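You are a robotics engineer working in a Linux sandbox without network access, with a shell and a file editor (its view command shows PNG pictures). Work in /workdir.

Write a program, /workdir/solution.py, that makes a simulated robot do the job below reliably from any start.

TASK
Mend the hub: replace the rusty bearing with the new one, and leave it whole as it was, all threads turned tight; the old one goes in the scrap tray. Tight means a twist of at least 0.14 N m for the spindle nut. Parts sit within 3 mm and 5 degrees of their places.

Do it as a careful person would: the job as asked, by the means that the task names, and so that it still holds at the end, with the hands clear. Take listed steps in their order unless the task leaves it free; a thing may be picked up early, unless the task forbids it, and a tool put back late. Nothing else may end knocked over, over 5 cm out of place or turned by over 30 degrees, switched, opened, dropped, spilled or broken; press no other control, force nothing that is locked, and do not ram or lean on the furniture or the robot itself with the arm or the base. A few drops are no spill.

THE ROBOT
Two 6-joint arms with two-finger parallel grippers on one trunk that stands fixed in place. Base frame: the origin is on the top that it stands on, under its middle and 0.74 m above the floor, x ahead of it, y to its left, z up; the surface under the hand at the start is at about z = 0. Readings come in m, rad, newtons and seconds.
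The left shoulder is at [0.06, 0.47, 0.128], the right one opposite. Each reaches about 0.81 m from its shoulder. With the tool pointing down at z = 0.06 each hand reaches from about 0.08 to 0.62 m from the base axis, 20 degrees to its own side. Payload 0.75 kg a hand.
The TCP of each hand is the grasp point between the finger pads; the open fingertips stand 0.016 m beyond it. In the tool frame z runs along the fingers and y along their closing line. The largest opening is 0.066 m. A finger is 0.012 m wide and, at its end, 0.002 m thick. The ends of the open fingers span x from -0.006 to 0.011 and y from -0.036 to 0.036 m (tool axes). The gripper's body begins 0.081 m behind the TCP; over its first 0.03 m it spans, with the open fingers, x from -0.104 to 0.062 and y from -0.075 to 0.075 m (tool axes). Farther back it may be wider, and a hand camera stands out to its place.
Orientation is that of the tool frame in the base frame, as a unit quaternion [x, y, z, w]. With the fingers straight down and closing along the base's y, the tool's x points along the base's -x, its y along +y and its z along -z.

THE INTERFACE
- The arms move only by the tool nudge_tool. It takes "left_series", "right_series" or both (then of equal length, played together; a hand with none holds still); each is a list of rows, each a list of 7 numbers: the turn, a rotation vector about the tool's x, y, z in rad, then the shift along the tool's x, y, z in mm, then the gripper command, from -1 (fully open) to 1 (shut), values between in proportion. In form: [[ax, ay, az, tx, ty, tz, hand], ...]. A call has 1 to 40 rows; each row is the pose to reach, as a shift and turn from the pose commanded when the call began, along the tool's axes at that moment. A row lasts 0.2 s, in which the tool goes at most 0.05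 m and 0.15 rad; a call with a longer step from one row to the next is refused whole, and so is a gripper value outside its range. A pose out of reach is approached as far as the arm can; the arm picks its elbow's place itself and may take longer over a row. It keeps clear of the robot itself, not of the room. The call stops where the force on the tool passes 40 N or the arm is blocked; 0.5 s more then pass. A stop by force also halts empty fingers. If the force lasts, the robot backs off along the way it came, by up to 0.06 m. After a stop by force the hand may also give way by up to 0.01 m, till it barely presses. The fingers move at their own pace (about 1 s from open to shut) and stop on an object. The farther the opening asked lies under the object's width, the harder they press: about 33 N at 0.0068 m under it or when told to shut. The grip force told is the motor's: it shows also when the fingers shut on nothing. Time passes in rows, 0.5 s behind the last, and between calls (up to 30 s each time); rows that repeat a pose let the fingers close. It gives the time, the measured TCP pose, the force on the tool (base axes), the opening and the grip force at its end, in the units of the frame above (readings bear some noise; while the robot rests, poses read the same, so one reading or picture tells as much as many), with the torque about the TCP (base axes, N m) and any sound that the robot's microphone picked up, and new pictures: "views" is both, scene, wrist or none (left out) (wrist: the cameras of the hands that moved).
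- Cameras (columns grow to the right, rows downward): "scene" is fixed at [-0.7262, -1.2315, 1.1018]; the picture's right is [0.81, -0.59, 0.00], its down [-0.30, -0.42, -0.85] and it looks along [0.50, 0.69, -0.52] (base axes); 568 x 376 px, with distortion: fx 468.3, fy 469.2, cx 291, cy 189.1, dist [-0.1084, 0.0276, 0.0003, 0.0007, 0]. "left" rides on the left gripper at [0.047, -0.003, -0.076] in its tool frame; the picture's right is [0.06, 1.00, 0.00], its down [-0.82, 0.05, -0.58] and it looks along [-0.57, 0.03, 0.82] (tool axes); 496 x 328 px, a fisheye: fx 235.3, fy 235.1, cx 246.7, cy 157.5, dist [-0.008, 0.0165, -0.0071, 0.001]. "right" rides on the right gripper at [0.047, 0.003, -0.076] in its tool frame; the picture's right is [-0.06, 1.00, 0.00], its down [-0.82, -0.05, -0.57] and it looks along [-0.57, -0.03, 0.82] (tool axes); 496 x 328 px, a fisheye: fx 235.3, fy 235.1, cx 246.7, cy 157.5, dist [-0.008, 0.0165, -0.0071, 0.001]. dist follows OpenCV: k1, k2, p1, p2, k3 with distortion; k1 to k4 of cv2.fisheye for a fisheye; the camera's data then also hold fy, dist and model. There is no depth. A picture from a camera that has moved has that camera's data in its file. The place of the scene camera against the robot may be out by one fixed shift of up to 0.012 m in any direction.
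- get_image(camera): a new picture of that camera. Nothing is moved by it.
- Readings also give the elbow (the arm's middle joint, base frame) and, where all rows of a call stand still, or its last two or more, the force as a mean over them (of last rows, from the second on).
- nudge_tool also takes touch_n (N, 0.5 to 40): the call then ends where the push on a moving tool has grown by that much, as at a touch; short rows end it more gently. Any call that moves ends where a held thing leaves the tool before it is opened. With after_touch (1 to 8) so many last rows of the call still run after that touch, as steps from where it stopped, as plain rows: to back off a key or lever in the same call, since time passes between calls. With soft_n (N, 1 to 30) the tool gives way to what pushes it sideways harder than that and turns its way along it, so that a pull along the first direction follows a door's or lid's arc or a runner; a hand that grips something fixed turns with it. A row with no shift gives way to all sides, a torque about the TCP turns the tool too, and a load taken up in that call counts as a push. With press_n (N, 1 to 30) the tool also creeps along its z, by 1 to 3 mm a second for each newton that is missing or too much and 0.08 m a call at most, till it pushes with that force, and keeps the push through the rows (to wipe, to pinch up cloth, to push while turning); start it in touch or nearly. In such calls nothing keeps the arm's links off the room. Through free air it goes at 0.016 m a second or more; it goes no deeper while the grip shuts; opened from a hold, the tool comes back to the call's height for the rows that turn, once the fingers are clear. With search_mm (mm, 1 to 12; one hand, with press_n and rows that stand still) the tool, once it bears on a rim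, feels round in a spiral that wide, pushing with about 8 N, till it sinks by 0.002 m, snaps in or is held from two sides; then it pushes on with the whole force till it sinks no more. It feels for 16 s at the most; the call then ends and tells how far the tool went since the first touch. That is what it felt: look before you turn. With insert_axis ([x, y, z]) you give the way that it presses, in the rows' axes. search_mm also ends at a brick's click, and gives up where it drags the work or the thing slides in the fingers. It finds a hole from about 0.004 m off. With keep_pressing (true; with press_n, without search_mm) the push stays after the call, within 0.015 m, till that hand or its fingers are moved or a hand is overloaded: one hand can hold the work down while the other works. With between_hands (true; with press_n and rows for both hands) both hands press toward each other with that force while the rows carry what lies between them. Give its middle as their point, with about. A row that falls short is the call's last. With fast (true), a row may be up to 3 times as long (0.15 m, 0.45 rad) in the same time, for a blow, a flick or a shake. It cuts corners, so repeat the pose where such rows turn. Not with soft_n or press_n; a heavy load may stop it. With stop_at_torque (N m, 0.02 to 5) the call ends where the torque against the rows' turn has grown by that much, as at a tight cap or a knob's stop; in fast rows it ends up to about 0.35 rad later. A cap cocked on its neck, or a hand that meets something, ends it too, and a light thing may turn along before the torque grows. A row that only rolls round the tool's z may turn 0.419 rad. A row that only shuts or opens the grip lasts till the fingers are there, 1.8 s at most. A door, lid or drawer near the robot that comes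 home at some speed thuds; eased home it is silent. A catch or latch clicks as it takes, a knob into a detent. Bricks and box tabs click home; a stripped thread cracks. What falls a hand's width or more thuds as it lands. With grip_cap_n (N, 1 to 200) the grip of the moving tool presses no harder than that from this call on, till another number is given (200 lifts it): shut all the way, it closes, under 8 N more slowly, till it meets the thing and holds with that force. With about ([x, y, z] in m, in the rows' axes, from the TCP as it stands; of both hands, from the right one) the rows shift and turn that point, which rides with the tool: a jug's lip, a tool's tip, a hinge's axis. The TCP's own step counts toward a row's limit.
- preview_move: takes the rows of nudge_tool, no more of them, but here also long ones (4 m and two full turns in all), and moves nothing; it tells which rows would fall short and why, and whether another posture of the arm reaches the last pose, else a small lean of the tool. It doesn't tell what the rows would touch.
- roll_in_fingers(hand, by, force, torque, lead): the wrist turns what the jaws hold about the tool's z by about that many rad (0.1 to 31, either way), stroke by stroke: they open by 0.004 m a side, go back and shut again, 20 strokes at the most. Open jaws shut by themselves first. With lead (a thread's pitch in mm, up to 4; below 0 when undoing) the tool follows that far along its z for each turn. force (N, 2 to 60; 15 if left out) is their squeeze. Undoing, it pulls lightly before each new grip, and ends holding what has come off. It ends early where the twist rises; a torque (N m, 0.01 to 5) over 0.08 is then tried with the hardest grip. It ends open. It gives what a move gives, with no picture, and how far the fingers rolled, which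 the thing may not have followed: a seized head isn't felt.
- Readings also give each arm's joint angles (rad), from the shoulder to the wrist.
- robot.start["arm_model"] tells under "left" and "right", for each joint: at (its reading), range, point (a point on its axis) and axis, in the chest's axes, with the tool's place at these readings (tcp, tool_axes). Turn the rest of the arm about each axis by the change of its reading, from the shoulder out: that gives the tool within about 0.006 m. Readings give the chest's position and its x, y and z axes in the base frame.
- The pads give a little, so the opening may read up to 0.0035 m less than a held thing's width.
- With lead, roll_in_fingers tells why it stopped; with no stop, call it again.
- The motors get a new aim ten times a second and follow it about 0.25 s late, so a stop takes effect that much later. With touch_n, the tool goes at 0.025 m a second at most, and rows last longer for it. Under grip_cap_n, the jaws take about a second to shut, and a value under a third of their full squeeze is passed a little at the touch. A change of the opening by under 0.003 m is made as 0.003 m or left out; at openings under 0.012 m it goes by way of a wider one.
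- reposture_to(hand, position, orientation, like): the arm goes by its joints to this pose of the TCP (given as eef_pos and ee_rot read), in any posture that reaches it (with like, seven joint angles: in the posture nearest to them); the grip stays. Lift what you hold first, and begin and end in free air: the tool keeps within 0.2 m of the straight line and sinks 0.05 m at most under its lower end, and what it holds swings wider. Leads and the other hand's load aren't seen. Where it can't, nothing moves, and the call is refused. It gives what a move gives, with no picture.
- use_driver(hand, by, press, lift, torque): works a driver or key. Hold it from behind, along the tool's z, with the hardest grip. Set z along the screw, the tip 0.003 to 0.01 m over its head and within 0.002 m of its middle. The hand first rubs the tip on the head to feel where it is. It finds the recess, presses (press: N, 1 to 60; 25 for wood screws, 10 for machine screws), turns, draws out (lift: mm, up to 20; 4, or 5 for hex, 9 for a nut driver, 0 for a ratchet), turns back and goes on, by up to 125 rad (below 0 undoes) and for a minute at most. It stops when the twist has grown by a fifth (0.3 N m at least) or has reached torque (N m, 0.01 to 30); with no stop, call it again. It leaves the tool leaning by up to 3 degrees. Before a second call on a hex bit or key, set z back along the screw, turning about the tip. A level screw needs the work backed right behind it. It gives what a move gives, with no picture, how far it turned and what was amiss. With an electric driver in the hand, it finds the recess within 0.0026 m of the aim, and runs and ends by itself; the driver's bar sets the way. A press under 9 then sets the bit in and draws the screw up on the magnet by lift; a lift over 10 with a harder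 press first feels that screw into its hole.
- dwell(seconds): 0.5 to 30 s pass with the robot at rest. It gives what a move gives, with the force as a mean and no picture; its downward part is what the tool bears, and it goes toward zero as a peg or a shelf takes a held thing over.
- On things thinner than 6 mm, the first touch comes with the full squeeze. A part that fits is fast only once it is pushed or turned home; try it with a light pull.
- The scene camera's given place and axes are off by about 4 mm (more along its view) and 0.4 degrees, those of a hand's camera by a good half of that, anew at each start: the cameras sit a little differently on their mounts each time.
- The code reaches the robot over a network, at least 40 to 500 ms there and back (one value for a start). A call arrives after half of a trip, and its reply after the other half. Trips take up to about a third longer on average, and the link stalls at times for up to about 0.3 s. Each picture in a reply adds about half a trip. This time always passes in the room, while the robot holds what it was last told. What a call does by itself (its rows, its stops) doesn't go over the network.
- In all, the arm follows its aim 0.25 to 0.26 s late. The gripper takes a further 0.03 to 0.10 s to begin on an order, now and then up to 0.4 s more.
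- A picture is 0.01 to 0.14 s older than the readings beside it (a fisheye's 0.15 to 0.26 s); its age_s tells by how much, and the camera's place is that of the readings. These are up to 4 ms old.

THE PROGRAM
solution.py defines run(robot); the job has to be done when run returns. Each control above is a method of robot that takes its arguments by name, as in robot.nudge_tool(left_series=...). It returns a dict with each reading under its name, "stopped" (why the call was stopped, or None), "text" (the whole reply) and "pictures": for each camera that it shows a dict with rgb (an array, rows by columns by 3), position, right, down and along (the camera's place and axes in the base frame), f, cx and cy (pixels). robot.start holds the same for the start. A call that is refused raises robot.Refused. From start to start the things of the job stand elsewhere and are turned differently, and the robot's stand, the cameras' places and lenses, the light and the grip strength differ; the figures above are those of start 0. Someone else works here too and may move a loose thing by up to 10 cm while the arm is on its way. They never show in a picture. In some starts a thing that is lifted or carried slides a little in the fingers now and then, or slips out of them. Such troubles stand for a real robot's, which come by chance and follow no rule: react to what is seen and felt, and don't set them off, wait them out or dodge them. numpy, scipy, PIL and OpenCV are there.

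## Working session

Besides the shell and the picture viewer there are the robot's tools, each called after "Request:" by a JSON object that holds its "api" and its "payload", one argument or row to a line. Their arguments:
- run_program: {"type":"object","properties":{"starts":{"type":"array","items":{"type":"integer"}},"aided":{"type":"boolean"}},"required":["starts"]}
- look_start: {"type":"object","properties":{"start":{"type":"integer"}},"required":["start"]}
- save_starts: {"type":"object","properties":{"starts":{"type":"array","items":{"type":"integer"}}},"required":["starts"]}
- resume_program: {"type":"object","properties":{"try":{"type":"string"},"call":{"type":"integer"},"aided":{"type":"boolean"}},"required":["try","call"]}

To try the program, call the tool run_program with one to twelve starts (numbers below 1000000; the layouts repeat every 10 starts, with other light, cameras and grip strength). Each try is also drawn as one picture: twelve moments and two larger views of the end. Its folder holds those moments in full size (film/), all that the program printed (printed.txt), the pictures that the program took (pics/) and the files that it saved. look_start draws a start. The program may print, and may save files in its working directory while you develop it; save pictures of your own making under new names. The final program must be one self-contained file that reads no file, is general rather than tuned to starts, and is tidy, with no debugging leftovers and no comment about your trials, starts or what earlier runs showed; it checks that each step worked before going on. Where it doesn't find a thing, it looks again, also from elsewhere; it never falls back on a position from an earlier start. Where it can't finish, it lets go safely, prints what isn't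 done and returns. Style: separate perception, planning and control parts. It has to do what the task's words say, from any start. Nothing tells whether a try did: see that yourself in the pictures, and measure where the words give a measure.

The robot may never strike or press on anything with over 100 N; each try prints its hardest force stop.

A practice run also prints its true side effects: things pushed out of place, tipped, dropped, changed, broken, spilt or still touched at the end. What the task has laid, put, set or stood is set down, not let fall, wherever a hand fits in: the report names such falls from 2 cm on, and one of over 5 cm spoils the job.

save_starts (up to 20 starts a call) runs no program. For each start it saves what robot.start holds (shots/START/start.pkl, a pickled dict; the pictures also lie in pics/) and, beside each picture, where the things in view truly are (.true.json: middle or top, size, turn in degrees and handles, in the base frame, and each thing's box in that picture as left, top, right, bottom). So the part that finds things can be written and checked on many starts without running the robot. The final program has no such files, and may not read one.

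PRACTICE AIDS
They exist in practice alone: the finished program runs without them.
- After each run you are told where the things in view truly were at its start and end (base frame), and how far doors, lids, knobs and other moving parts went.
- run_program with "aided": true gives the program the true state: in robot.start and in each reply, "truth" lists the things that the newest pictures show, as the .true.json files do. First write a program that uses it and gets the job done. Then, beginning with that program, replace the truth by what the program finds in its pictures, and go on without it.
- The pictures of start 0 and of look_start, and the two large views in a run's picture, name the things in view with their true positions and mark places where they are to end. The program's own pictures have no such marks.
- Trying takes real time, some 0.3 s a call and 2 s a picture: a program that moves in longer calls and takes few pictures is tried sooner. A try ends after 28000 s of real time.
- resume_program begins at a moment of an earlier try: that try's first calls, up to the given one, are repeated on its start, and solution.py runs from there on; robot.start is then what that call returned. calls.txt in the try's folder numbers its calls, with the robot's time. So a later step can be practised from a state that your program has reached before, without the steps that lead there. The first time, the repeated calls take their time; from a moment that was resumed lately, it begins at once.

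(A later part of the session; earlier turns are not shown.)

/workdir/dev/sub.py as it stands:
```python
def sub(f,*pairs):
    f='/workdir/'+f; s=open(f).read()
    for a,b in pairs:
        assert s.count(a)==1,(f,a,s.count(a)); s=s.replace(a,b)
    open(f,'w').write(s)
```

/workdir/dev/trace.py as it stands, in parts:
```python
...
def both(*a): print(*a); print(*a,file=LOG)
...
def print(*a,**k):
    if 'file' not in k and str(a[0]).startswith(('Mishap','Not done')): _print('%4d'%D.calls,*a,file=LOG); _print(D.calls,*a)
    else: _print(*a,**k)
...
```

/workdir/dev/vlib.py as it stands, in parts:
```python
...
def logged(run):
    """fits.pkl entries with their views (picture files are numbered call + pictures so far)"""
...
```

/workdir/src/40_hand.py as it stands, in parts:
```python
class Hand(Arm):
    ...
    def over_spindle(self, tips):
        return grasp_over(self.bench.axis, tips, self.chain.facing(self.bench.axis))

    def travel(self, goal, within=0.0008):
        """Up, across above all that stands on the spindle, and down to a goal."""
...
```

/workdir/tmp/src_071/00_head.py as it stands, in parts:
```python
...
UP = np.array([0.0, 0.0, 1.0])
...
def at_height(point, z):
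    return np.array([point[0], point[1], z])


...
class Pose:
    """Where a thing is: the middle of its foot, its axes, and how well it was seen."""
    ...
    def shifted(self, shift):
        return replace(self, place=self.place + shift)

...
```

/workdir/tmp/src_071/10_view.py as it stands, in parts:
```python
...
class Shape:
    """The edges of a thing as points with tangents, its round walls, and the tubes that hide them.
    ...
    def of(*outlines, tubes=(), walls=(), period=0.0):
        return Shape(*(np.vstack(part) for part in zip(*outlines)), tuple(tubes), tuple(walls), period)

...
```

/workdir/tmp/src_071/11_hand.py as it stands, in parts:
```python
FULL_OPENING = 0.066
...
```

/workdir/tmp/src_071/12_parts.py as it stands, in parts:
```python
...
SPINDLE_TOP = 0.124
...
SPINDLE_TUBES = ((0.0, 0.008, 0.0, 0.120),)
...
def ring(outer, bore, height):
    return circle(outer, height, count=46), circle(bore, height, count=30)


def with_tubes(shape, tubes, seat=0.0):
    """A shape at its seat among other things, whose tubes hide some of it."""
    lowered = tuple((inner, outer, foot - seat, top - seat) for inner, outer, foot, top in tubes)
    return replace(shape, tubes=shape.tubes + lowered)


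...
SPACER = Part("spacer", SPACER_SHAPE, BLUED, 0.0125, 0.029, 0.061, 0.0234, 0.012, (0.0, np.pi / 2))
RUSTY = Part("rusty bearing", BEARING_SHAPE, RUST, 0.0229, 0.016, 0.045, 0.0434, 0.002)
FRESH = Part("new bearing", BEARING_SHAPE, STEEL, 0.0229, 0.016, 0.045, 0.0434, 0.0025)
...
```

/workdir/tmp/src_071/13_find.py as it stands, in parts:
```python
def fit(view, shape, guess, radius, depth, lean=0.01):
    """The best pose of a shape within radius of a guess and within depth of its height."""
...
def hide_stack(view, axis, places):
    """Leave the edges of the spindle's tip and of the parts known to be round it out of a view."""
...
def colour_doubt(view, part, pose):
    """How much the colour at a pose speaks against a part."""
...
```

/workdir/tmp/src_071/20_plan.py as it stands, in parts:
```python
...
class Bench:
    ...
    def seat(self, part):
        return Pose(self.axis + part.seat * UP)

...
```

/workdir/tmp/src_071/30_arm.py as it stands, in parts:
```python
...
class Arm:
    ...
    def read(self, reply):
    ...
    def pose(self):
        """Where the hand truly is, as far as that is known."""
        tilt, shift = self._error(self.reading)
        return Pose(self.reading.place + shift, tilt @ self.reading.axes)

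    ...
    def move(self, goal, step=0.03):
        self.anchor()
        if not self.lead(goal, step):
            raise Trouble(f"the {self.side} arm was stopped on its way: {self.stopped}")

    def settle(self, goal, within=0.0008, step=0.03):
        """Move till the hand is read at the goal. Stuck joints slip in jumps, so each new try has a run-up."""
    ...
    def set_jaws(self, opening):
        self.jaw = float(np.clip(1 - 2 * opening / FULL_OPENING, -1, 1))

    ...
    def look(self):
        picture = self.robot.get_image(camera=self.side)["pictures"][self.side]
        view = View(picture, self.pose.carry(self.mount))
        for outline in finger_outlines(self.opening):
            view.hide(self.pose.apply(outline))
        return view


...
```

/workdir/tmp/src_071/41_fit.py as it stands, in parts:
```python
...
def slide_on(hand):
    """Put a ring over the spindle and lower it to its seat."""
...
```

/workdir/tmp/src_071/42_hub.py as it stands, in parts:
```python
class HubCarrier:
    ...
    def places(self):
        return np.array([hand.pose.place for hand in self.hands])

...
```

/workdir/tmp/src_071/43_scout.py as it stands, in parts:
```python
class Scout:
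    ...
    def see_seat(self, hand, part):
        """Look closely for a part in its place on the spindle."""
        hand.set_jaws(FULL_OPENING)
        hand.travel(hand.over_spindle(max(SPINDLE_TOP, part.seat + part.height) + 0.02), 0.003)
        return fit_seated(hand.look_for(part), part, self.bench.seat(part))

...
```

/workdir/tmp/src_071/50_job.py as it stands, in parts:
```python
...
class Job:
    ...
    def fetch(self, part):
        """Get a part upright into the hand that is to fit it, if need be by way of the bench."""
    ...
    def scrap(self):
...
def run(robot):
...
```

```bash
cd /workdir && cat src/20_plan.py
```

```text
# ---------------------------------------------------------------- planning

TALL = 0.28
MAST = np.zeros(3)
MAST_RADIUS = 0.04
STUD_YAW = 1.4
STUD_LEAN = 0.49
STUD_OPENING = 0.024
PAD = np.array([FINGER_MIDDLE, 0.0, 0.007])
HUB_HIGH = SPINDLE_TOP + 0.016
HUB_LOW = 0.07
LEAN_RANGE = -0.75, 0.6
ROLLS = np.radians(np.arange(-135, 136, 15))
ASKEW = 0.15
ASIDE = 0.022


def hand_points(opening):
    """Points in the tool frame that outline the fingers, their rail, the cameras and the wrist."""
    half = [[FINGER_MIDDLE, opening / 2 + 0.003, FINGER_REACH], [0.062, 0.015, -0.07]]
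    half += [[x * width, opening / 2 + out, z] for x in (-1, 1) for width, out, z in
             ((0.014, 0.015, -0.01), (0.028, 0.028, -0.045))]
    half += [[x, y, -0.075] for x in (-0.03, 0.0, 0.03) for y in (0.025, 0.05, 0.075)]
    half += [[x, y, -0.085] for x in (-0.104, -0.085, -0.065, -0.045) for y in (0.0, 0.024)]
    half += [[-0.104, y, -0.115] for y in (0.0, 0.024)]
    half += [[x, 0.035, z] for x in (-0.035, 0.035) for z in (-0.13, -0.17, -0.21)]
    return np.vstack([half, np.array(half) * [1, -1, 1]])


def grasp_over(foot, tips, yaw):
    """The hand with its fingers down round an axis, their tips at some height over its foot."""
    axes = hand_axes(yaw)
    return Pose(foot + (tips + FINGER_REACH) * UP - FINGER_MIDDLE * axes[:, 0], axes)


def grasp_round(part, pose, yaw, lean):
    """The hand with its fingertips just past the middle of a part."""
    axes = hand_axes(yaw, lean)
    past = part.height / 2 - part.grip + 0.003 * np.sin(pose.tilt)
    return Pose(part.middle(pose) + axes @ [-FINGER_MIDDLE, 0.0, past - FINGER_REACH], axes)


def steadied(pose):
    """A pose without the small tilt that the camera lends an upright thing."""
    return Pose(pose.place, turn(pose.yaw * UP), pose.score) if pose.tilt < ASKEW else pose


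def squared(part, pose, yaw):
    """The nearest yaw at which the jaws meet a part squarely: across its axis, or on its flats."""
    if np.sin(pose.tilt) > ASKEW:
        return yaw + wrap(bearing_of(pose.axes[:, 2]) - yaw, np.pi)
    return yaw + wrap(pose.yaw - np.pi / 2 - yaw, part.shape.period) if part.shape.period else yaw


@dataclass
class Load:
    """A part in the fingers, with its pose in the tool frame."""
    part: Part
    pose: Pose

    @property
    def lean(self):
        """How the hand has to lean for the part to stand upright."""
        return float(np.arctan2(self.pose.axes[0, 2], -self.pose.axes[2, 2]))

    def hand_over(self, place, yaw, tilt=0.0):
        """The hand that holds the part with its lowest point at a place, as upright as it can or at a tilt."""
        axes = hand_axes(yaw, np.clip(self.lean * (abs(self.lean) > 0.05) + tilt, *LEAN_RANGE))
        middle = place + self.part.extent(Pose(place, axes).carry(self.pose).tilt) * UP
        return Pose(middle - axes @ self.part.middle(self.pose), axes)


def leaning(arm, place):
    """The hand leaning out to its own side, where its camera looks straight down."""
    return Pose(np.asarray(place, float), hand_axes(arm.outward * STUD_YAW, STUD_LEAN))


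def stud_near(hub, angle):
    """The heading of that stud of a hub which lies nearest to a heading."""
    return angle + wrap(hub.yaw - angle, np.pi / 2)


def stud_grasp(arm, hub, angle):
    """The left hand on the stud near a heading, or the right hand on the stud opposite."""
    stud = hub.apply(arm.outward * STUD_CIRCLE * heading(stud_near(hub, angle) - hub.yaw) + HUB.grip * UP)
    return leaning(arm, stud - leaning(arm, stud).axes @ PAD)


def posts_of(part, pose):
    """The room that a part takes, as upright posts."""
    if part is not HUB:
        return [(part.middle(pose), part.radius + 0.005, max(part.span(pose)[1], 0.02))]
    studs = [pose.apply(STUD_CIRCLE * heading(k * np.pi / 2)) for k in range(4)]
    return [(place, radius, pose.place[2] + height) for place, radius, height in
            [(pose.place, HUB.radius + 0.003, FLANGE_TOP), (pose.place, 0.03, HUB.height),
             *((stud, 0.009, STUD_TOP) for stud in studs)]]


def tray_cells(tray, margin=0.0):
    return (np.abs((GRID - tray.place) @ tray.axes)[..., :2] < TRAY_SIZE / 2 + margin).all(axis=2)


def distance_to(cells):
    return CELL * cv2.distanceTransform((~cells).astype(np.uint8), cv2.DIST_L2, 5)


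def shortfall(value, wanted):
    return np.maximum(wanted - value, 0.0)


@dataclass
class HubPlan:
    """Where the hub waits, the heading near which the left hand takes a stud, and how awkward that is."""
    spot: np.ndarray
    angle: float
    cost: float


class Bench:
    """What is known of the bench: the spindle's foot, the bare wood, the tray, and where the parts are."""

    def __init__(self):
        self.axis = self.free = self.tray = self.hub_plan = None
        self.places, self.lost, self.bad_spots, self.misses = {}, {}, [], []

    def seat(self, part):
        return Pose(self.axis + part.seat * UP)

    def on_bench(self, part):
        return part in self.places and part.span(self.places[part])[0] < 0.02

    def in_tray(self, part):
        offset = self.tray.local(self.places[part]).place
        return self.on_bench(part) and (np.abs(offset[:2]) < TRAY_SIZE / 2 - 0.012).all()

    def in_line(self, pose):
        return pose.tilt < ASKEW and apart(pose.place, self.axis) < 0.005

    def in_seat(self, part, pose):
        return self.in_line(pose) and abs(pose.place[2] - part.seat) < 0.005

    def threaded(self, part):
        """Whether a part is upright round the spindle."""
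        return part in self.places and self.in_line(self.places[part])

    def seated(self, part):
        return part in self.places and self.in_seat(part, self.places[part])

    def lookalikes(self, part):
        """The parts round the spindle whose edges may be taken for those of a grey ring."""
        return {other: pose for other, pose in self.places.items()
                if other is not part and self.threaded(other) and other.seat + other.height > part.seat - 0.005}

    def miss(self, part):
        """Note that a part was not where it seemed to be."""
        if part in self.places:
            self.misses.append((part, part.middle(self.places[part])))

    def belief(self, part, pose, last):
        """How likely a find is: more so where the part was last, unless it has been missed there."""
        misses = sum(other is part and norm(place - part.middle(pose)) < 0.008 for other, place in self.misses)
        stayed = last is not None and norm(part.middle(pose) - part.middle(last)) < 0.006 + 0.1 * part.radius
        return part.merit(pose) + 0.08 * stayed - 0.1 * misses

    def set_hub(self, place):
        """Note where the hub stands. The outer bearing rides in it, unless it lies on the bench."""
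        self.places[HUB] = replace(self.places[HUB], place=place)
        if not self.on_bench(OUTER):
            self.places[OUTER] = Pose(place + (OUTER.seat - HUB.seat) * UP)

    def clear_of_rim(self, hand):
        """A hand's pose, raised a little if its fingertips would close on the hub's barrel."""
        hub, tips = self.places.get(HUB), hand.along(FINGER_REACH)
        rise = hub.place[2] + HUB.height + 0.0015 - tips[2] if hub and apart(tips, hub.place) < 0.03 else 0.0
        return hand.shifted(rise * UP) if 0.0 < rise < 0.012 else hand

    def top(self):
        """The height of the highest thing on the spindle."""
        return max([SPINDLE_TOP] + [part.span(pose)[1] for part, pose in self.places.items()])

    def open_to(self, part):
        """The cells where a part may have come to lie: on or by the wood, the tray and the fixture."""
        cells = (distance_to(self.free) < 0.03) | tray_cells(self.tray) | cells_round(self.axis, ROUND_FIXTURE)
        cells &= ~cells_round(self.axis, 0.03) & ~cells_round(MAST, MAST_RADIUS + 0.01)
        for other in filter(self.on_bench, self.places):
            cells &= ~cells_round(other.middle(self.places[other]), min(other.radius, 0.03)) | (other is part)
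        return cells

    def small_posts(self):
        """The room that the spindle's stack and the small parts on the bench take."""
        parked = [part for part in self.places if self.on_bench(part) and part is not HUB]
        return [(self.axis, CAP.radius, CAP.seat + CAP.height),
                *(post for part in parked for post in posts_of(part, self.places[part]))]

    def planner(self, without=(), posts=()):
        taken = [post for part, pose in self.places.items() if part not in without for post in posts_of(part, pose)]
        return Planner(self, [*taken, *posts])

    def hub_parking(self, arms, without=(), angles=None):
        stack = [part for part in self.places if part is HUB or not self.on_bench(part)]
        return self.planner([*stack, *without]).hub_parking(arms, self.places[HUB], angles)

    def parking(self, arms, part):
        """A spot for a small part that leaves room for the hub."""
        kept = [] if self.on_bench(HUB) else [(self.hub_plan.spot, HUB.radius + 0.01, HUB.height)]
        return self.planner(posts=kept).parking(arms, part)


class Planner:
    """Finds room on the bench for parts and hands. Posts are (place, radius, height)."""

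    LEVELS = np.array([0.001, 0.015, 0.036, 0.05, 0.075, 0.101, 0.115, 0.15, TALL + 0.005])

    def __init__(self, bench, posts):
        axis, tray = bench.axis, bench.tray
        low = cells_round(axis, ROUND_FIXTURE) | tray_cells(tray, 0.03)
        heights = np.where(bench.free, 0.0, np.where(low, 0.013, TALL))
        heights[tray_cells(tray)] = TRAY_HEIGHT
        heights[tray_cells(tray, -0.012)] = TRAY_FLOOR
        fixed = [(MAST, MAST_RADIUS, 2 * TALL), (axis, 0.025, RUSTY.seat), (axis, 0.012, SPINDLE_TOP)]
        for place, radius, height in fixed + posts:
            heights = np.maximum(heights, height * cells_round(place, radius))
        self.axis = axis
        self.distances = np.array([distance_to(heights >= level) - distance_to(heights < level)
                                   for level in self.LEVELS])
        usable = np.all([self.distances[0] > 0.025, *(~cells_round(spot, 0.025) for spot in bench.bad_spots)], axis=0)
        self.spots = GRID[::2, ::2][usable[::2, ::2]]

    def room(self, points):
        """How far each point is from the nearest thing that stands higher than it."""
        cells = np.round((points - GRID[0, 0])[..., :2] / CELL).astype(int)
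        cells = np.clip(cells, 0, np.array(GRID.shape[:2]) - 1)
        level = np.maximum(np.searchsorted(self.LEVELS, points[..., 2] - 0.005) - 1, 0)
        return self.distances[level, cells[..., 0], cells[..., 1]]

    def hand_room(self, pose, opening, shifts=np.zeros((1, 3))):
        return self.room(pose.apply(hand_points(opening)) + shifts[:, None]).min(axis=1)

    def awkwardness(self, arm, hand, opening):
        """How much room a hand lacks, and a little for a wrist that is far from mid roll."""
        lacks = shortfall(self.room(hand.apply(hand_points(opening))), 0.035)
        roll = abs(wrap(hand_yaw(hand.axes) - arm.chain.facing(hand.place)))
        return lacks.max() + lacks.mean() + 0.003 * roll + 0.1 * shortfall(-roll, -2.6)

    def roomiest(self, arm, place, hand_at, opening):
        """Of the hand's poses over a place at all yaws, the one with the most room."""
        return min((hand_at(arm.chain.facing(place) + roll) for roll in ROLLS),
                   key=lambda hand: self.awkwardness(arm, hand, opening))

    def viewpoints(self, arm, place):
        """Two poses side by side a little above a place, as low and as upright as there is room for; or none."""
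        for lean, above in product((0.0, 0.55), (0.025, 0.05, 0.09)):
            all_axes = [hand_axes(arm.chain.facing(place) + roll, lean) for roll in ROLLS]
            pairs = [[Pose(place + above * UP + axes @ [0.0, aside, -FINGER_REACH], axes) for aside in (-ASIDE, ASIDE)]
                     for axes in all_axes]
            pairs = [pair for pair in pairs if min(self.hand_room(hand, FULL_OPENING)[0] for hand in pair) >= 0.01]
            if pairs:
                return min(pairs, key=lambda pair: sum(self.awkwardness(arm, hand, FULL_OPENING) for hand in pair))
        return []

    def grasp(self, arm, part, pose, opening, failed):
        """The yaw and lean at which to take a part: along its axis if there is room, and not as it has failed."""
        choices, atop = [], part.middle(pose)[2] > OUTER.seat + OUTER.height
        for roll in ROLLS:
            yaw = squared(part, pose, arm.chain.facing(pose.place) + roll)
            along = np.arctan2(pose.axes[:, 2] @ heading(yaw), pose.axes[2, 2]) * (pose.tilt > ASKEW)
            for lean in (0.0,) if atop else (np.clip(along, *LEAN_RANGE), 0.0, -0.35, 0.3, *LEAN_RANGE):
                hand = grasp_round(part, pose, yaw, lean)
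                cost = self.awkwardness(arm, hand, opening) + 0.02 * abs(lean - along) + 0.015 * (lean != along)
                cost += sum(0.05 * shortfall(norm(turn_vector(hand.axes @ axes.T)), 0.6) for axes in failed)
                choices.append((cost, yaw, lean))
        return min(choices)[1:]

    def detour(self, arm, start, end):
        """A pose halfway between two others, set aside if the hand needs room on the way."""
        middle = arm.chain.between(start, end, 2)[0]
        across = heading(bearing_of(end.place - start.place) + np.pi / 2)

        def cost(aside):
            via = middle.shifted(aside * across)
            way = arm.chain.between(start, via, 5) + arm.chain.between(via, end, 5)
            room = [self.hand_room(pose, FULL_OPENING)[0] for pose in way]
            return shortfall(np.array(room), 0.03).sum() + 0.05 * abs(aside)

        return middle.shifted(min((0.0, 0.03, -0.03, 0.06, -0.06), key=cost) * across)

    def parking(self, arms, part):
        """A free spot near the spindle where these arms reach a small part."""
        hands = [grasp_over(np.zeros(3), part.grip, yaw) for yaw in np.arange(-np.pi, np.pi, np.pi / 6)]
        room = np.max([self.hand_room(hand, FULL_OPENING, self.spots) for hand in hands], axis=0)
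        lacks = 2 * shortfall(self.room(self.spots), part.radius + 0.03) + shortfall(room, 0.03)
        for arm in arms:
            out = np.linalg.norm((self.spots - arm.chain.shoulder)[:, :2], axis=1)
            lacks += shortfall(out, 0.2) + shortfall(-out, -0.47 if len(arms) == 1 else -0.53)
        return self.spots[np.argmin(10 * lacks + np.linalg.norm(self.spots - self.axis, axis=1))]

    def hub_parking(self, arms, hub, angles):
        """A free spot that both hands reach with the hub, and which studs they take, unless that is given."""
        choices = []
        for angle in angles or (np.pi / 2 - 0.25, np.pi / 2 + 0.25):
            lacks = (shortfall(self.room(self.spots), 0.055)
                     + shortfall(self.room(self.spots + 0.022 * UP), HUB.radius + 0.02))
            strain = np.zeros(len(self.spots))
            for arm in arms:
                hand = stud_grasp(arm, replace(hub, place=np.zeros(3)), angle)
                wrist = hand.along(-WRIST_BEHIND) + HUB_LOW * UP
                reach = np.linalg.norm(self.spots + wrist - arm.chain.shoulder, axis=1)
                lacks += shortfall(self.hand_room(hand, STUD_OPENING, self.spots), 0.02) + shortfall(-reach, -0.57)
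                strain = np.maximum(strain, reach)
            cost = 30 * lacks + strain + 8 * shortfall(-strain, -0.525) + np.linalg.norm(self.spots - self.axis, axis=1)
            choices.append(HubPlan(self.spots[cost.argmin()], angle, cost.min()))
        return min(choices, key=lambda plan: plan.cost)
```

```bash
cd /workdir && cat > tmp/x5.py <<'EOF'
exec(open('/workdir/dev/vlib.py').read())
import copy
from multiprocessing import Pool
NOFOOT=Shape.of(*ring(0.0125,0.0099,0.029),tubes=[(0.0099,0.0122,0.0,0.029)],walls=[((0.0125,0.0),(0.0125,0.029))])
def one(run):
    out=[]
    for e,v in logged(run):
        if e['name']!='fit' or len(e['args'])<5 or e['args'][2:]!=[0.003,0.006,0.03]: continue
        g=Pose(**e['args'][1])
        kind='true' if abs(g.place[2]-SPACER.seat)<1e-4 else 'false' if abs(g.place[2]-FRESH.seat)<1e-4 else None
        if not kind or any(o[0]==kind for o in out): continue
        axis=at_height(g.place,0); seat=Pose(axis+SPACER.seat*UP); row=[]
        for mask in (None,{}, {FRESH:Pose(axis+FRESH.seat*UP)}):
            w=copy.copy(v); w.usable=v.usable.copy()
            if mask is not None: hide_stack(w,axis,mask)
            for shape in (SPACER.shape,NOFOOT):
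                p=fit(w,with_tubes(shape,SPINDLE_TUBES,SPACER.seat),seat,.003,.006,.03); row.append(p.score)
        row.append(colour_doubt(v,SPACER,p))
        out.append((kind,run[-10:],*row))
    return out
runs=[r for r in sorted(glob.glob('/workdir/runs/058_*')+glob.glob('/workdir/runs/063_*')) if os.path.exists(r+'/fits.pkl')]
with Pool(os.cpu_count()) as p: res=sum(p.map(one,runs),[])
for kind in('true','false'):
    r=[x for x in res if x[0]==kind]; print(kind)
    for k,l in enumerate(('none full','none nofoot','tip full','tip nofoot','brg full','brg nofoot','doubt')): print('  %12s'%l,' '.join('%2.0f'%(100*x[2+k]) for x in r))
EOF
time python3 tmp/x5.py
```

```text
true
     none full 48 47 43 40 43 51 45 49 44 35 47 42 39 53 46 50 51 46 46 42
   none nofoot 47 51 53 49 49 59 52 55 43 32 54 50 39 56 53 56 54 52 49 43
      tip full 48 47 43 41 44 52 47 49 45 35 47 42 40 53 46 50 51 47 47 42
    tip nofoot 47 51 53 50 49 60 53 55 44 32 54 51 40 56 53 56 54 53 50 43
      brg full 42 46 41 42 42 44 42 49 38 31 44 43 39 43 48 48 47 45 40 44
    brg nofoot 44 51 50 48 50 54 47 54 33 34 47 51 41 49 52 52 50 50 41 44
         doubt  0  3  0  0  0  0  0  0  1  0  0  0  0  0  0  0  0  0  1  0
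false
     none full 41 32 38 37 40 40 37 32 37 36 37 36 46 37 31 40 45 45 38 38
   none nofoot 47 36 42 40 45 43 36 32 41 42 43 39 48 40 32 44 50 48 42 42
      tip full 41 32 38 37 40 40 37 32 37 36 37 36 46 37 31 40 45 45 38 38
    tip nofoot 47 36 42 40 45 43 36 32 41 42 43 39 48 40 32 44 50 48 42 42
      brg full 30 28 24 28 32 30 25 29 30 27 28 29 31 32 27 37 33 34 29 28
    brg nofoot 39 33 31 37 40 37 31 30 38 32 33 33 41 33 30 43 40 40 36 33
         doubt  0  0  0  0  0  0  0  0  0  0  0  0  0  0  0  0  0  0  0  0
real	1m17.586s
user	1m27.644s
sys	0m2.351s
```

```bash
cd /workdir && cat dev/exp.py; cat tmp/e70.py | head -40; cat dev/build.py | head -80; ls runs | tail -20
```

```text
"""exp.py RUN STEP FILE : program = src + trace + FILE (defines exp(job)); job state from step STEP, arms re-read from robot.start"""
import sys,glob,base64,zlib
src=''.join(open(f).read() for f in sorted(glob.glob('/workdir/src/*.py'))); a=sys.argv[1:]
resume=base64.b64encode(zlib.compress(open(f'/workdir/runs/{a[0]}/state_{int(a[1]):02d}.pkl','rb').read())).decode()
src+=open('/workdir/dev/trace.py').read()+f'\nRESUME={resume!r}\nLAST=99\n'+open(a[2]).read()+'''
def truth(*words,cam='scene'):
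    p=D.spy.get_image(camera=cam)
    for t in p.get('truth',[]):
        if 'centre' in t and any(w in t['name'] for w in words): both('   T',t['name'],t['centre'],'tilt',t['tilt'],'yaw',t['yaw'])
def run(robot):
    D.spy=Spy(robot)
    first,D.calls,job=_U(io.BytesIO(zlib.decompress(base64.b64decode(RESUME)))).load()
    D.job=job
    for a in job.hands:
        a.read(robot.start); a.anchor(); a.jaw=1.0 if robot.start[a.side+'_grasp_force']>10 else float(np.clip(1-2*a.opening/FULL_OPENING,-1,1))
    try: exp(job)
    except Exception: both('=== CRASH',traceback.format_exc()[-300:])
    pickle.dump(D.log,open('fits.pkl','wb'))
'''
open('/workdir/solution.py','w').write(src); compile(src,'s','exec')
def exp(job):
    h=job.hands[1]
    for g in (0.0035,0.0025,0.0015,0.0005,-0.0005,-0.0015):
        h.set_jaws(FULL_OPENING)
        h.travel(h.over_spindle(RUSTY.seat+RUSTY.height+0.006))
        h.settle(h.over_spindle(RUSTY.seat+g),step=0.01)
        h.jaws(0.0); both('g',g,state(h))
        z=h.pose.place[2]; h.anchor()
        for k in range(10):
            h.lead(h.aim.shifted(0.004*UP),0.004); both('     ',state(h))
            if h.pose.place[2]>z+0.008 or h.opening<0.03: break
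        truth('rusty')
        h.anchor()
        if h.opening>0.03: h.lower(z-0.01,0.003); h.ease()
        h.jaws(FULL_OPENING)
        h.move(h.over_spindle(RUSTY.seat+RUSTY.height+0.02))
"""build.py [final | dev [LAST] | resume RUN STEP [LAST]]"""
import sys,glob,base64,zlib,re
src=''.join(open(f).read() for f in sorted(glob.glob('/workdir/src/*.py'))); a=sys.argv[1:]
if a[0]!='final':
    resume=None; last=int(a[1]) if a[0]=='dev' and len(a)>1 else int(a[3]) if len(a)>3 else 99
    if a[0]=='resume':
        resume=base64.b64encode(zlib.compress(open(f'/workdir/runs/{a[1]}/state_{int(a[2]):02d}.pkl','rb').read())).decode()
        print([l for l in open(f'/workdir/runs/{a[1]}/trace.txt') if l.startswith(f'=== step {a[2]} ')])
    src+=open('/workdir/dev/trace.py').read()+open('/workdir/dev/sab.py').read()+f'\nRESUME={resume!r}\nLAST={last}\n'
    import os,pickle
    sab=eval(os.environ.get('SAB','{}')); keys={}
    for s,v in sab.items():
        if s=='*': keys[s]=v; continue
        S=pickle.load(open(f'/workdir/shots/{s}/start.pkl','rb')); keys['%.3f'%S['left_eef_pos'][1]+'%.3f'%S['right_eef_pos'][2]]=v
    src+=f'SAB={keys!r}\n'
open('/workdir/solution.py','w').write(src); compile(src,'s','exec'); print('built',len(src.split('\n')),'lines')
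import dis,builtins,types
g={'__name__':'x'}; plain=''.join(open(f).read() for f in sorted(glob.glob('/workdir/src/*.py'))); code=compile(plain,'s','exec'); exec(code,g)
def walk(c):
    yield c
    for k in c.co_consts:
        if isinstance(k,types.CodeType): yield from walk(k)
used={i.argval for c in walk(code) for i in dis.get_instructions(c) if i.opname in('LOAD_GLOBAL','LOAD_NAME')}
attrs={i.argval for c in walk(code) for i in dis.get_instructions(c) if i.opname in('LOAD_ATTR','LOAD_METHOD')}
glob_={i.argval for c in walk(code) for i in dis.get_instructions(c) if i.opname=='LOAD_GLOBAL'}
print('undefined',[n for n in glob_ if n not in g and not hasattr(builtins,n)],'unused',[n for n in g if n not in used and not n.startswith('__') and n!='run'],
  [f'{k}.{n}' for k,c in g.items() if isinstance(c,type) and c.__module__=='x' for n in vars(c) if not n.startswith('__') and n not in attrs],
  'long',[i+1 for i,l in enumerate(plain.split('\n')) if len(l)>120])
067_start1
067_start2
067_start4
068_start1
069_start4
070_start2
071_start0
071_start1
071_start2
071_start3
071_start4
071_start5
071_start6
071_start7
071_start8
071_start9
072_start6
073_start6
074_start0
075_start6
```

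```bash
cd /workdir && cat src/30_arm.py
```

```text
# ----------------------------------------------------------------- control

JOINTS = [0, 1, 3, 4, 5, 6]


class Trouble(Exception):
    """A step did not work."""


def leans(hand):
    return bool(hand.axes[2, 2] > -0.96)


class Chain:
    """The kinematics of one arm."""

    def __init__(self, model, chest):
        self.zero = np.array(model["at"])[JOINTS]
        self.points = chest.apply(np.array(model["point"])[JOINTS])
        axes = np.array(model["axis"])[JOINTS] @ chest.axes.T
        self.axes = axes / np.linalg.norm(axes, axis=1, keepdims=True)
        self.tool = chest.carry(Pose(np.array(model["tcp"]),
                                     Rotation.from_matrix(np.transpose(model["tool_axes"])).as_matrix()))
        self.shoulder = self.points[1]

    def forward(self, angles):
        """The tool's pose and its Jacobian."""
        link, points, axes = Pose(np.zeros(3)), [], []
        for point, axis, angle in zip(self.points, self.axes, angles - self.zero):
            points.append(link.apply(point))
            axes.append(link.axes @ axis)
            spin = turn(axis * angle)
            link = link.carry(Pose(point - spin @ point, spin))
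        tool = link.carry(self.tool)
        return tool, np.vstack([np.cross(axes, tool.place - points).T, np.transpose(axes)])

    def inverse(self, pose, angles):
        for _ in range(40):
            tool, jacobian = self.forward(angles)
            error = np.r_[pose.place - tool.place, turn_vector(pose.axes @ tool.axes.T)]
            if norm(error) < 1e-6:
                break
            step = np.linalg.solve(jacobian.T @ jacobian + 1e-6 * np.eye(6), jacobian.T @ error)
            angles = angles + step * min(1.0, 0.3 / np.abs(step).max())
        return angles

    def facing(self, place):
        """The heading from the shoulder to a place: there the wrist is at mid roll."""
        return bearing_of(place - self.shoulder)

    def unwound(self, pose):
        facing = self.facing(pose.along(-WRIST_BEHIND))
        return facing + wrap(hand_yaw(pose.axes) - facing)

    def rows_needed(self, start, end, step):
        spin = self.unwound(end) - self.unwound(start)
        lean = norm(turn_vector(end.axes @ (turn(spin * UP) @ start.axes).T))
        return int(np.ceil(max(norm(end.place - start.place) / step, np.hypot(spin, lean) / 0.11, 1)))

    def between(self, start, end, count):
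        """Poses on the straight way from start to end, the wrist rolling within its range."""
        spin = self.unwound(end) - self.unwound(start)
        lean = turn_vector(turn(-spin * UP) @ end.axes @ start.axes.T)
        return [Pose(start.place + t * (end.place - start.place), turn(t * spin * UP) @ turn(t * lean) @ start.axes)
                for t in np.arange(1, count + 1) / count]


class Arm:
    """One arm. Its joints stick within a band round their command, which it leads them by."""

    def __init__(self, robot, side):
        self.robot, self.side = robot, side
        self.outward = 1 if side == "left" else -1
        start = robot.start
        self.chain = Chain(start["arm_model"][side],
                           Pose(np.array(start["chest position"]), np.transpose(start["chest axes"])))
        self.errors = {}
        self.edge = np.full(6, 0.5)
        self.jaw = -1.0
        self.heard = ""
        self.read(start)
        self.anchor()
        picture = start["pictures"][side]
        self.mount = calibrate_mount(picture, self.reading.local(camera_of(picture)), self.opening)

    def read(self, reply):
        self.stopped = reply.get("stopped")
        self.heard += " ".join(line for line in reply.get("text", "").splitlines() if line.startswith("heard"))
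        self.reading = Pose(np.array(reply[self.side + "_eef_pos"], float),
                            Rotation.from_quat(reply[self.side + "_ee_rot"]).as_matrix())
        angles = np.array(reply[self.side + "_joint angles"], float)[JOINTS]
        self.angles = self.chain.inverse(self.reading, angles)
        self.opening = reply[self.side + "_gripper_width"]
        self.force = np.array(reply[self.side + "_contact_force"], float)
        self.torque = np.array(reply[self.side + "_torque"], float)

    def _error(self, pose):
        """What puts a reading right, as learnt with the hand upright or leaning like this."""
        tilt, shift = self.errors.get(leans(pose), self.errors.get(not leans(pose), np.zeros((2, 3))))
        return turn(turn(self.chain.facing(pose.place) * UP) @ tilt), shift

    @property
    def pose(self):
        """Where the hand truly is, as far as that is known."""
        tilt, shift = self._error(self.reading)
        return Pose(self.reading.place + shift, tilt @ self.reading.axes)

    def levelled(self, upright):
        """Where an upright thing stands that the camera saw leaning."""
        fix = turn_between(upright.axes[:, 2], UP)
        return Pose(self.pose.place + fix @ (upright.place - self.pose.place), fix @ upright.axes, upright.score)

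    def calibrate(self, upright, place):
        """Learn the hand's errors from how its camera saw an upright thing at a known place."""
        tilt, shift = self._error(self.reading)
        tilt = turn_vector(turn_between(upright.axes[:, 2], UP) @ tilt)
        shift = shift + place - self.levelled(upright).place
        self.errors[leans(self.reading)] = turn(-self.chain.facing(self.reading.place) * UP) @ tilt, shift
        self.anchor()

    def _led(self, angles):
        """The command that holds the joints at these angles, each at its edge of the band."""
        reach = apart(self.chain.forward(angles)[0].along(-WRIST_BEHIND), self.chain.shoulder)
        width = np.array([2, 8 + 66 * reach, 11, 2.5, 6, 2]) * 1e-3
        middle = np.array([0, -3 - 42 * reach, 3, 8, -4, 0]) * 1e-3
        return self.chain.forward(angles + middle + (self.edge - 0.5) * width)[0]

    def anchor(self):
        """Take the hand to stand free where it is read."""
        self.planned = self.angles
        self.command = self._led(self.angles)
        self.aim = self.pose

    def ends_of_way(self, goal):
        """The planned pose and the goal, both as they would be read."""
        self.aim = goal
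        tilt, shift = self._error(goal)
        return self.chain.forward(self.planned)[0], Pose(goal.place - shift, tilt.T @ goal.axes)

    def commands_along(self, poses):
        commands, angles = [], self.planned
        for pose in poses:
            angles = self.chain.inverse(pose, angles)
            moving = np.abs(angles - self.planned) > 0.0012
            self.edge = np.where(moving, angles > self.planned, self.edge)
            self.planned = np.where(moving, angles, self.planned)
            commands.append(self._led(self.planned))
        return commands

    def rows_for(self, commands):
        steps = [self.command.local(command) for command in commands]
        self.command = commands[-1]
        return [[*turn_vector(step.axes).tolist(), *(1000 * step.place).tolist(), self.jaw] for step in steps]

    def call(self, rows, **options):
        return send({self: rows}, **options)

    def lead(self, goal, step=0.03):
        """Carry the command on to a goal, whether or not the hand has followed so far."""
        return lead_together({self: goal}, step)

    def move(self, goal, step=0.03):
        self.anchor()
        if not self.lead(goal, step):
            raise Trouble(f"the {self.side} arm was stopped on its way: {self.stopped}")

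    def settle(self, goal, within=0.0008, step=0.03):
        """Move till the hand is read at the goal. Stuck joints slip in jumps, so each new try has a run-up."""
        self.move(goal, step)
        for _ in range(4):
            off = goal.local(self.pose)
            if norm(off.place * [1, 1, 0.5]) < within and norm(turn_vector(off.axes)) < 12 * within:
                break
            self.anchor()
            commands, nearer = [], self.chain.between(self.pose, goal, 4)[2 if norm(off.place) < 0.003 else 3]
            for pose in (nearer.shifted(0.012 * UP), nearer):
                ends = self.ends_of_way(pose)
                commands += self.commands_along(self.chain.between(*ends, max(self.chain.rows_needed(*ends, step), 3)))
                commands.append(commands[-1])
            if not play({self: commands[:-1]}):
                raise Trouble(f"the {self.side} arm was stopped: {self.stopped}")
        if norm(self.pose.place - goal.place) > 0.006 + 2 * within:
            raise Trouble(f"the {self.side} hand does not get to its place")

    def ease(self):
        """Take the strain off a hand that bears on something."""
        ease_together([self])

    def set_jaws(self, opening):
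        self.jaw = float(np.clip(1 - 2 * opening / FULL_OPENING, -1, 1))

    def jaws(self, opening):
        self.set_jaws(opening)
        self.call([[0.0] * 6 + [self.jaw]] * 2)

    def lower(self, z, step=0.004):
        """Go straight down to a height; True if the hand comes to bear on something before."""
        return lower_together([self], self.aim.place[2] - z, step)

    def feel_down(self):
        """Press lightly and circle, till the hand sinks past the rim that has caught it."""
        down = self.reading.axes.T @ -UP
        self.call([[0.0] * 6 + [self.jaw]] * 3, press_n=8, search_mm=3, insert_axis=down.tolist())
        self.anchor()

    def roll(self, angle, pace=0.4, **options):
        """Turn the wrist alone, anticlockwise from above; False if it was stopped."""
        steps = int(np.ceil(abs(angle) / pace))
        for first in range(0, steps, 36):
            count = min(steps - first, 36)
            rows = [[0.0, 0.0, -angle * min(k, count) / steps, 0.0, 0.0, 0.0, self.jaw] for k in range(1, count + 3)]
            if not self.call(rows, **options):
                return False
        self.edge[5] = angle > 0
        self.anchor()
        return True

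    def look(self):
        picture = self.robot.get_image(camera=self.side)["pictures"][self.side]
        view = View(picture, self.pose.carry(self.mount))
        for outline in finger_outlines(self.opening):
            view.hide(self.pose.apply(outline))
        return view


def send(rows, **options):
    """One call with rows for one arm or both; False if it was stopped or refused."""
    arms = list(rows)
    robot = arms[0].robot
    try:
        reply = robot.nudge_tool(**{arm.side + "_series": rows[arm] for arm in arms}, **options)
    except robot.Refused as refusal:
        reply = {**robot.dwell(seconds=0.5), "stopped": str(refusal)}
    for arm in arms:
        arm.read(reply)
        if arm.stopped:
            arm.edge = np.full(6, 0.5)
            arm.anchor()
    return not reply["stopped"]


def play(commands):
    """Send equally long lists of commands to the arms; False if they were stopped."""
    if any(norm(poses[0].place - arm.command.place) > 0.04 for arm, poses in commands.items()):
        commands = {arm: arm.chain.between(arm.command, poses[0], 2) + poses[1:] for arm, poses in commands.items()}
    for first in range(0, len(next(iter(commands.values()))), 38):
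        rows = {arm: arm.rows_for(poses[first:first + 38]) for arm, poses in commands.items()}
        if not send({arm: series + series[-1:] * 2 for arm, series in rows.items()}):
            return False
    return True


def lead_through(stages, step):
    """Carry the commands of the arms on through one set of goals after the other."""
    commands = {arm: [] for arm in stages[0]}
    for goals in stages:
        ways = {arm: arm.ends_of_way(goal) for arm, goal in goals.items()}
        count = max(arm.chain.rows_needed(*ends, step) for arm, ends in ways.items())
        for arm, ends in ways.items():
            commands[arm] += arm.commands_along(arm.chain.between(*ends, count))
    return play(commands)


def lead_together(goals, step):
    return lead_through([goals], step)


def ease_together(arms):
    commands = {}
    for arm in arms:
        arm.edge, arm.planned, arm.aim = np.full(6, 0.5), arm.angles, arm.pose
        commands[arm] = arm.chain.between(arm.command, arm._led(arm.angles), 4)
    play(commands)


def lower_together(arms, depth, step):
    """Go down by a depth in steps; True as soon as the hands lag and the force has grown."""
    least_lag = least_force = np.inf
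    for _ in range(int(np.ceil(depth / step))):
        if not lead_together({arm: arm.aim.shifted(-step * UP) for arm in arms}, 0.003):
            return True
        lag = np.mean([arm.pose.place[2] - arm.aim.place[2] for arm in arms])
        force = np.mean([arm.force[2] for arm in arms])
        if force - least_force > 3.5 and lag - least_lag > 0.003 or force > max(least_force + 5.5, 11.5):
            return True
        least_lag, least_force = min(least_lag + 0.0004, lag), min(least_force + 0.5, force)
    return False
```

```bash
cd /workdir && grep -h "=== step 14" runs/071_start1/trace.txt runs/071_start4/trace.txt && cat > tmp/e76.py <<'EOF'
def exp(job):
    import copy
    h=job.near; b=job.bench
    NOFOOT=Shape.of(*ring(0.0125,0.0099,0.029),tubes=[(0.0099,0.0122,0.0,0.029)],walls=[((0.0125,0.0),(0.0125,0.029))])
    def looks(tag):
        h.set_jaws(FULL_OPENING)
        for tips,out in ((0.144,0),(0.144,0.05),(0.13,0.035),(0.11,0.0),(0.11,0.03),(0.10,0.05),(0.10,0.07)):
            g=h.over_spindle(tips); g=g.shifted(out*g.axes[:,0]); h.move(Pose(at_height(h.pose.place,0.16),h.pose.axes)) if h.pose.place[2]<0.15 else None
            h.travel(Pose(at_height(g.place,0.16),g.axes),0.005); h.settle(g,0.003)
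            v=h.look(); row=[]
            for mask in (None,{FRESH:b.seat(FRESH)}):
                w=copy.copy(v); w.usable=v.usable.copy()
                if mask is not None: hide_stack(w,b.axis,mask)
                for shape in (SPACER.shape,NOFOOT):
                    p=fit(w,with_tubes(shape,SPINDLE_TUBES,SPACER.seat),b.seat(SPACER),.003,.006,.03); row.append(p.score)
            both('RES',tag,tips,out,np.round(row,2),round(colour_doubt(v,SPACER,p),2))
        h.move(Pose(at_height(h.pose.place,0.17),h.pose.axes))
    looks('false')
    hand=job.fetch(SPACER); slide_on(hand)
    b.places[SPACER]=b.seat(SPACER)
    looks('true ')
EOF
python3 dev/exp.py 071_start1 14 tmp/e76.py
```

```text
=== step 14 after call 431 fit the spacer
=== step 14 after call 386 fit the spacer
```

Request:
{"api": "resume_program", "payload": {
  "try": "071_start1",
  "call": 431,
  "aided": true
}}

```text
start 1: the program ran to its end; ended at 902 s after 112 calls; force stops 0; side effects: none; picture: runs/076_start1/film.png
truly, at the start (base frame, m): new bearing middle [0.027, -0.176, 0.008], turned -72.0 degrees; four-stud hub middle [0.14, -0.05, 0.076], turned -90.0 degrees; red grease cap middle [0.14, -0.05, 0.125], turned -90.0 degrees; scrap tray top [0.164, 0.168, 0.004], turned -91.0 degrees; hub leaflet middle [0.416, 0.058, 0.133], turned -98.0 degrees; scrap tray middle [0.164, 0.168, 0.014], turned -91.0 degrees
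truly, at the end (base frame, m): new bearing middle [0.14, -0.05, 0.053], turned -132.0 degrees; bearing spacer middle [0.14, -0.05, 0.075], turned -118.0 degrees; four-stud hub middle [0.105, -0.186, 0.036], turned -86.0 degrees; small outer bearing middle [0.106, -0.186, 0.058], turned -86.0 degrees; spindle washer middle [-0.003, -0.149, 0.002], turned -172.0 degrees; spindle nut middle [0.214, -0.308, 0.008], turned 149.0 degrees; red grease cap middle [-0.011, -0.24, 0.018], turned -136.0 degrees; rusty bearing middle [0.166, 0.165, 0.012], turned -97.0 degrees; scrap tray top [0.163, 0.168, 0.004], turned -91.0 degrees; scrap tray middle [0.163, 0.168, 0.014], turned -91.0 degrees; hub leaflet middle [0.416, 0.058, 0.133], turned -98.0 degrees
RES false 0.144 0 [0.41 0.44 0.29 0.34] 0.0
RES false 0.144 0.05 [0.24 0.16 0.18 0.14] 0.26
RES false 0.13 0.035 [0.24 0.14 0.23 0.1 ] 0.14
RES false 0.11 0.0 [0.31 0.34 0.21 0.24] 0.0
RES false 0.11 0.03 [0.25 0.15 0.19 0.12] 0.21
RES false 0.1 0.05 [0.24 0.13 0.24 0.16] 0.27
RES false 0.1 0.07 [0.25 0.17 0.22 0.16] 0.2
RES true  0.144 0 [0.43 0.4  0.41 0.32] 0.01
RES true  0.144 0.05 [0.48 0.5  0.4  0.43] 0.0
RES true  0.13 0.035 [0.57 0.58 0.51 0.56] 0.0
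RES true  0.11 0.0 [0.47 0.53 0.46 0.49] 0.0
RES true  0.11 0.03 [0.6  0.61 0.53 0.58] 0.0
RES true  0.1 0.05 [0.5  0.5  0.46 0.49] 0.0
RES true  0.1 0.07 [0.44 0.44 0.38 0.4 ] 0.0
```

```bash
cd /workdir && grep -h "=== step 12" runs/071_start4/trace.txt && cat > tmp/e77.py <<'EOF'
def exp(job):
    h=job.near; b=job.bench
    def looks(tag):
        h.set_jaws(FULL_OPENING)
        for tips,out in ((0.144,0),(0.13,0.035),(0.13,0.05)):
            g=h.over_spindle(tips); g=g.shifted(out*g.axes[:,0]); h.travel(g,0.003)
            v=h.look(); row=[]
            for part in (RUSTY,FRESH,SPACER):
                p=fit(v,with_tubes(part.shape,SPINDLE_TUBES,part.seat),b.seat(part),.003,.006,.03); row+=[p.score,-colour_doubt(v,part,p)]
            both('RES',tag,tips,out,np.round(row,2))
    looks('rusty ')
    job.scrap()
    looks('bare  ')
    hand=job.fetch(FRESH); slide_on(hand)
    b.places[FRESH]=b.seat(FRESH)
    looks('fresh ')
    hand=job.fetch(SPACER); slide_on(hand)
    b.places[SPACER]=b.seat(SPACER)
    looks('spacer')
EOF
python3 dev/exp.py 071_start4 12 tmp/e77.py
```

```text
=== step 12 after call 318 scrap the rusty bearing
```

Request:
{"api": "resume_program", "payload": {
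  "try": "071_start4",
  "call": 318,
  "aided": true
}}

```text
start 4: the program ran to its end; ended at 805 s after 152 calls; force stops 0; side effects: none; picture: runs/077_start4/film.png
truly, at the start (base frame, m): new bearing middle [0.132, -0.12, 0.008], turned 32.0 degrees; four-stud hub middle [0.14, 0.05, 0.076], turned -90.0 degrees; red grease cap middle [0.14, 0.05, 0.125], turned -90.0 degrees; scrap tray top [0.085, 0.246, 0.004], turned -79.0 degrees; hub leaflet middle [0.388, 0.146, 0.133], turned -81.0 degrees; scrap tray middle [0.085, 0.246, 0.014], turned -79.0 degrees
truly, at the end (base frame, m): new bearing middle [0.14, 0.05, 0.053], turned 94.0 degrees; bearing spacer middle [0.14, 0.05, 0.075], turned -90.0 degrees; four-stud hub middle [0.238, -0.092, 0.036], turned -85.0 degrees; small outer bearing middle [0.239, -0.093, 0.058], turned -85.0 degrees; spindle washer middle [0.191, 0.278, 0.002], turned 173.0 degrees; spindle nut middle [-0.023, 0.155, 0.008], turned 92.0 degrees; red grease cap middle [0.198, 0.167, 0.018], turned -167.0 degrees; rusty bearing middle [0.086, 0.247, 0.012], turned -81.0 degrees; scrap tray top [0.089, 0.248, 0.004], turned -79.0 degrees; scrap tray middle [0.089, 0.248, 0.014], turned -79.0 degrees; hub leaflet middle [0.388, 0.146, 0.133], turned -81.0 degrees
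RES rusty  0.144 0 [ 0.52 -0.    0.52 -0.23  0.34 -0.  ]
RES rusty  0.13 0.035 [ 0.57 -0.    0.57 -0.3   0.24 -0.36]
RES rusty  0.13 0.05 [ 0.59 -0.    0.59 -0.29  0.23 -0.34]
RES bare   0.144 0 [ 0.33 -0.25  0.33 -0.    0.45 -0.  ]
RES bare   0.13 0.035 [ 0.34 -0.09  0.34 -0.    0.26 -0.21]
RES bare   0.13 0.05 [ 0.32 -0.09  0.32 -0.    0.22 -0.46]
RES fresh  0.144 0 [ 0.5  -0.22  0.5  -0.    0.41 -0.  ]
RES fresh  0.13 0.035 [ 0.63 -0.    0.63 -0.08  0.23 -0.26]
RES fresh  0.13 0.05 [ 0.61 -0.    0.61 -0.14  0.25 -0.32]
RES spacer 0.144 0 [ 0.48 -0.2   0.48 -0.    0.44 -0.  ]
RES spacer 0.13 0.035 [ 0.53 -0.    0.53 -0.08  0.51 -0.  ]
RES spacer 0.13 0.05 [ 0.53 -0.    0.53 -0.1   0.43 -0.  ]
```

```bash
cd /workdir && python3 - <<'EOF'
import sys; sys.path.insert(0,'dev')
from sub import sub
sub('src/43_scout.py',('''        """Look closely for a part in its place on the spindle."""
        hand.set_jaws(FULL_OPENING)
        hand.travel(hand.over_spindle(max(SPINDLE_TOP, part.seat + part.height) + 0.02), 0.003)
''','''        """Look closely for a part in its place on the spindle; the slim spacer shows only from the side."""
        hand.set_jaws(FULL_OPENING)
        goal = hand.over_spindle(max(SPINDLE_TOP, part.seat + part.height) + 0.02)
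        hand.travel(goal.shifted(goal.axes @ [0.035, 0.0, 0.014]) if part is SPACER else goal, 0.003)
'''))
EOF
grep -n "Mishap\|!!\|=== step" runs/071_start9/trace.txt | head -50
```

```text
1:=== step 0 after call 0 find the hub
15:=== step 1 after call 19 look over the bench
21:=== step 2 after call 28 make room for the hub
23:=== step 3 after call 28 sight the spindle
31:=== step 4 after call 36 take off the cap
40:  48     !! None heard: pop
60:=== step 5 after call 65 take off the nut
139: 145     !! stopped in row 3 (left hand): the held thing left the tool; the commanded pose is now the measured one
141: 145 Mishap: the nut slipped from the fingers.
158: 166     !! stopped in row 7 (left hand): the force on the tool passed its limit at 54 N (the readings are from after the stop); the commanded pose is now the measured one
165: 168 Mishap: the nut slipped from the fingers.
180: 190     !! stopped in row 8 (left hand): the force on the tool passed its limit at 51 N (the readings are from after the stop); the commanded pose is now the measured one
188: 193 Mishap: the nut slipped from the fingers.
227:=== step 6 after call 235 take off the washer
259:=== step 7 after call 267 look over the bench
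266:=== step 8 after call 277 make room for the hub
268:=== step 9 after call 277 lift off the hub
321:=== step 10 after call 335 sight the bare spindle
333:=== step 11 after call 361 take off the spacer
360:=== step 12 after call 387 scrap the rusty bearing
399:=== step 13 after call 423 fit the new bearing
433: 461     !! stopped in row 3 (right hand): it sank and bears again, or is held from two sides; the commanded pose is now the measured one the right tool went since the first touch: [-0.0007, 0.003, -0.0119]
443:=== step 14 after call 466 fit the spacer
505:=== step 15 after call 521 put back the hub
571:=== step 16 after call 592 fit the outer bearing
579:=== step 17 after call 597 fit the washer
626:=== step 18 after call 636 fit the nut
745:=== step 19 after call 750 fit the cap
784: 786    !! None heard: snap
794:=== step 20 after call 791 turn the hub as it stood
```

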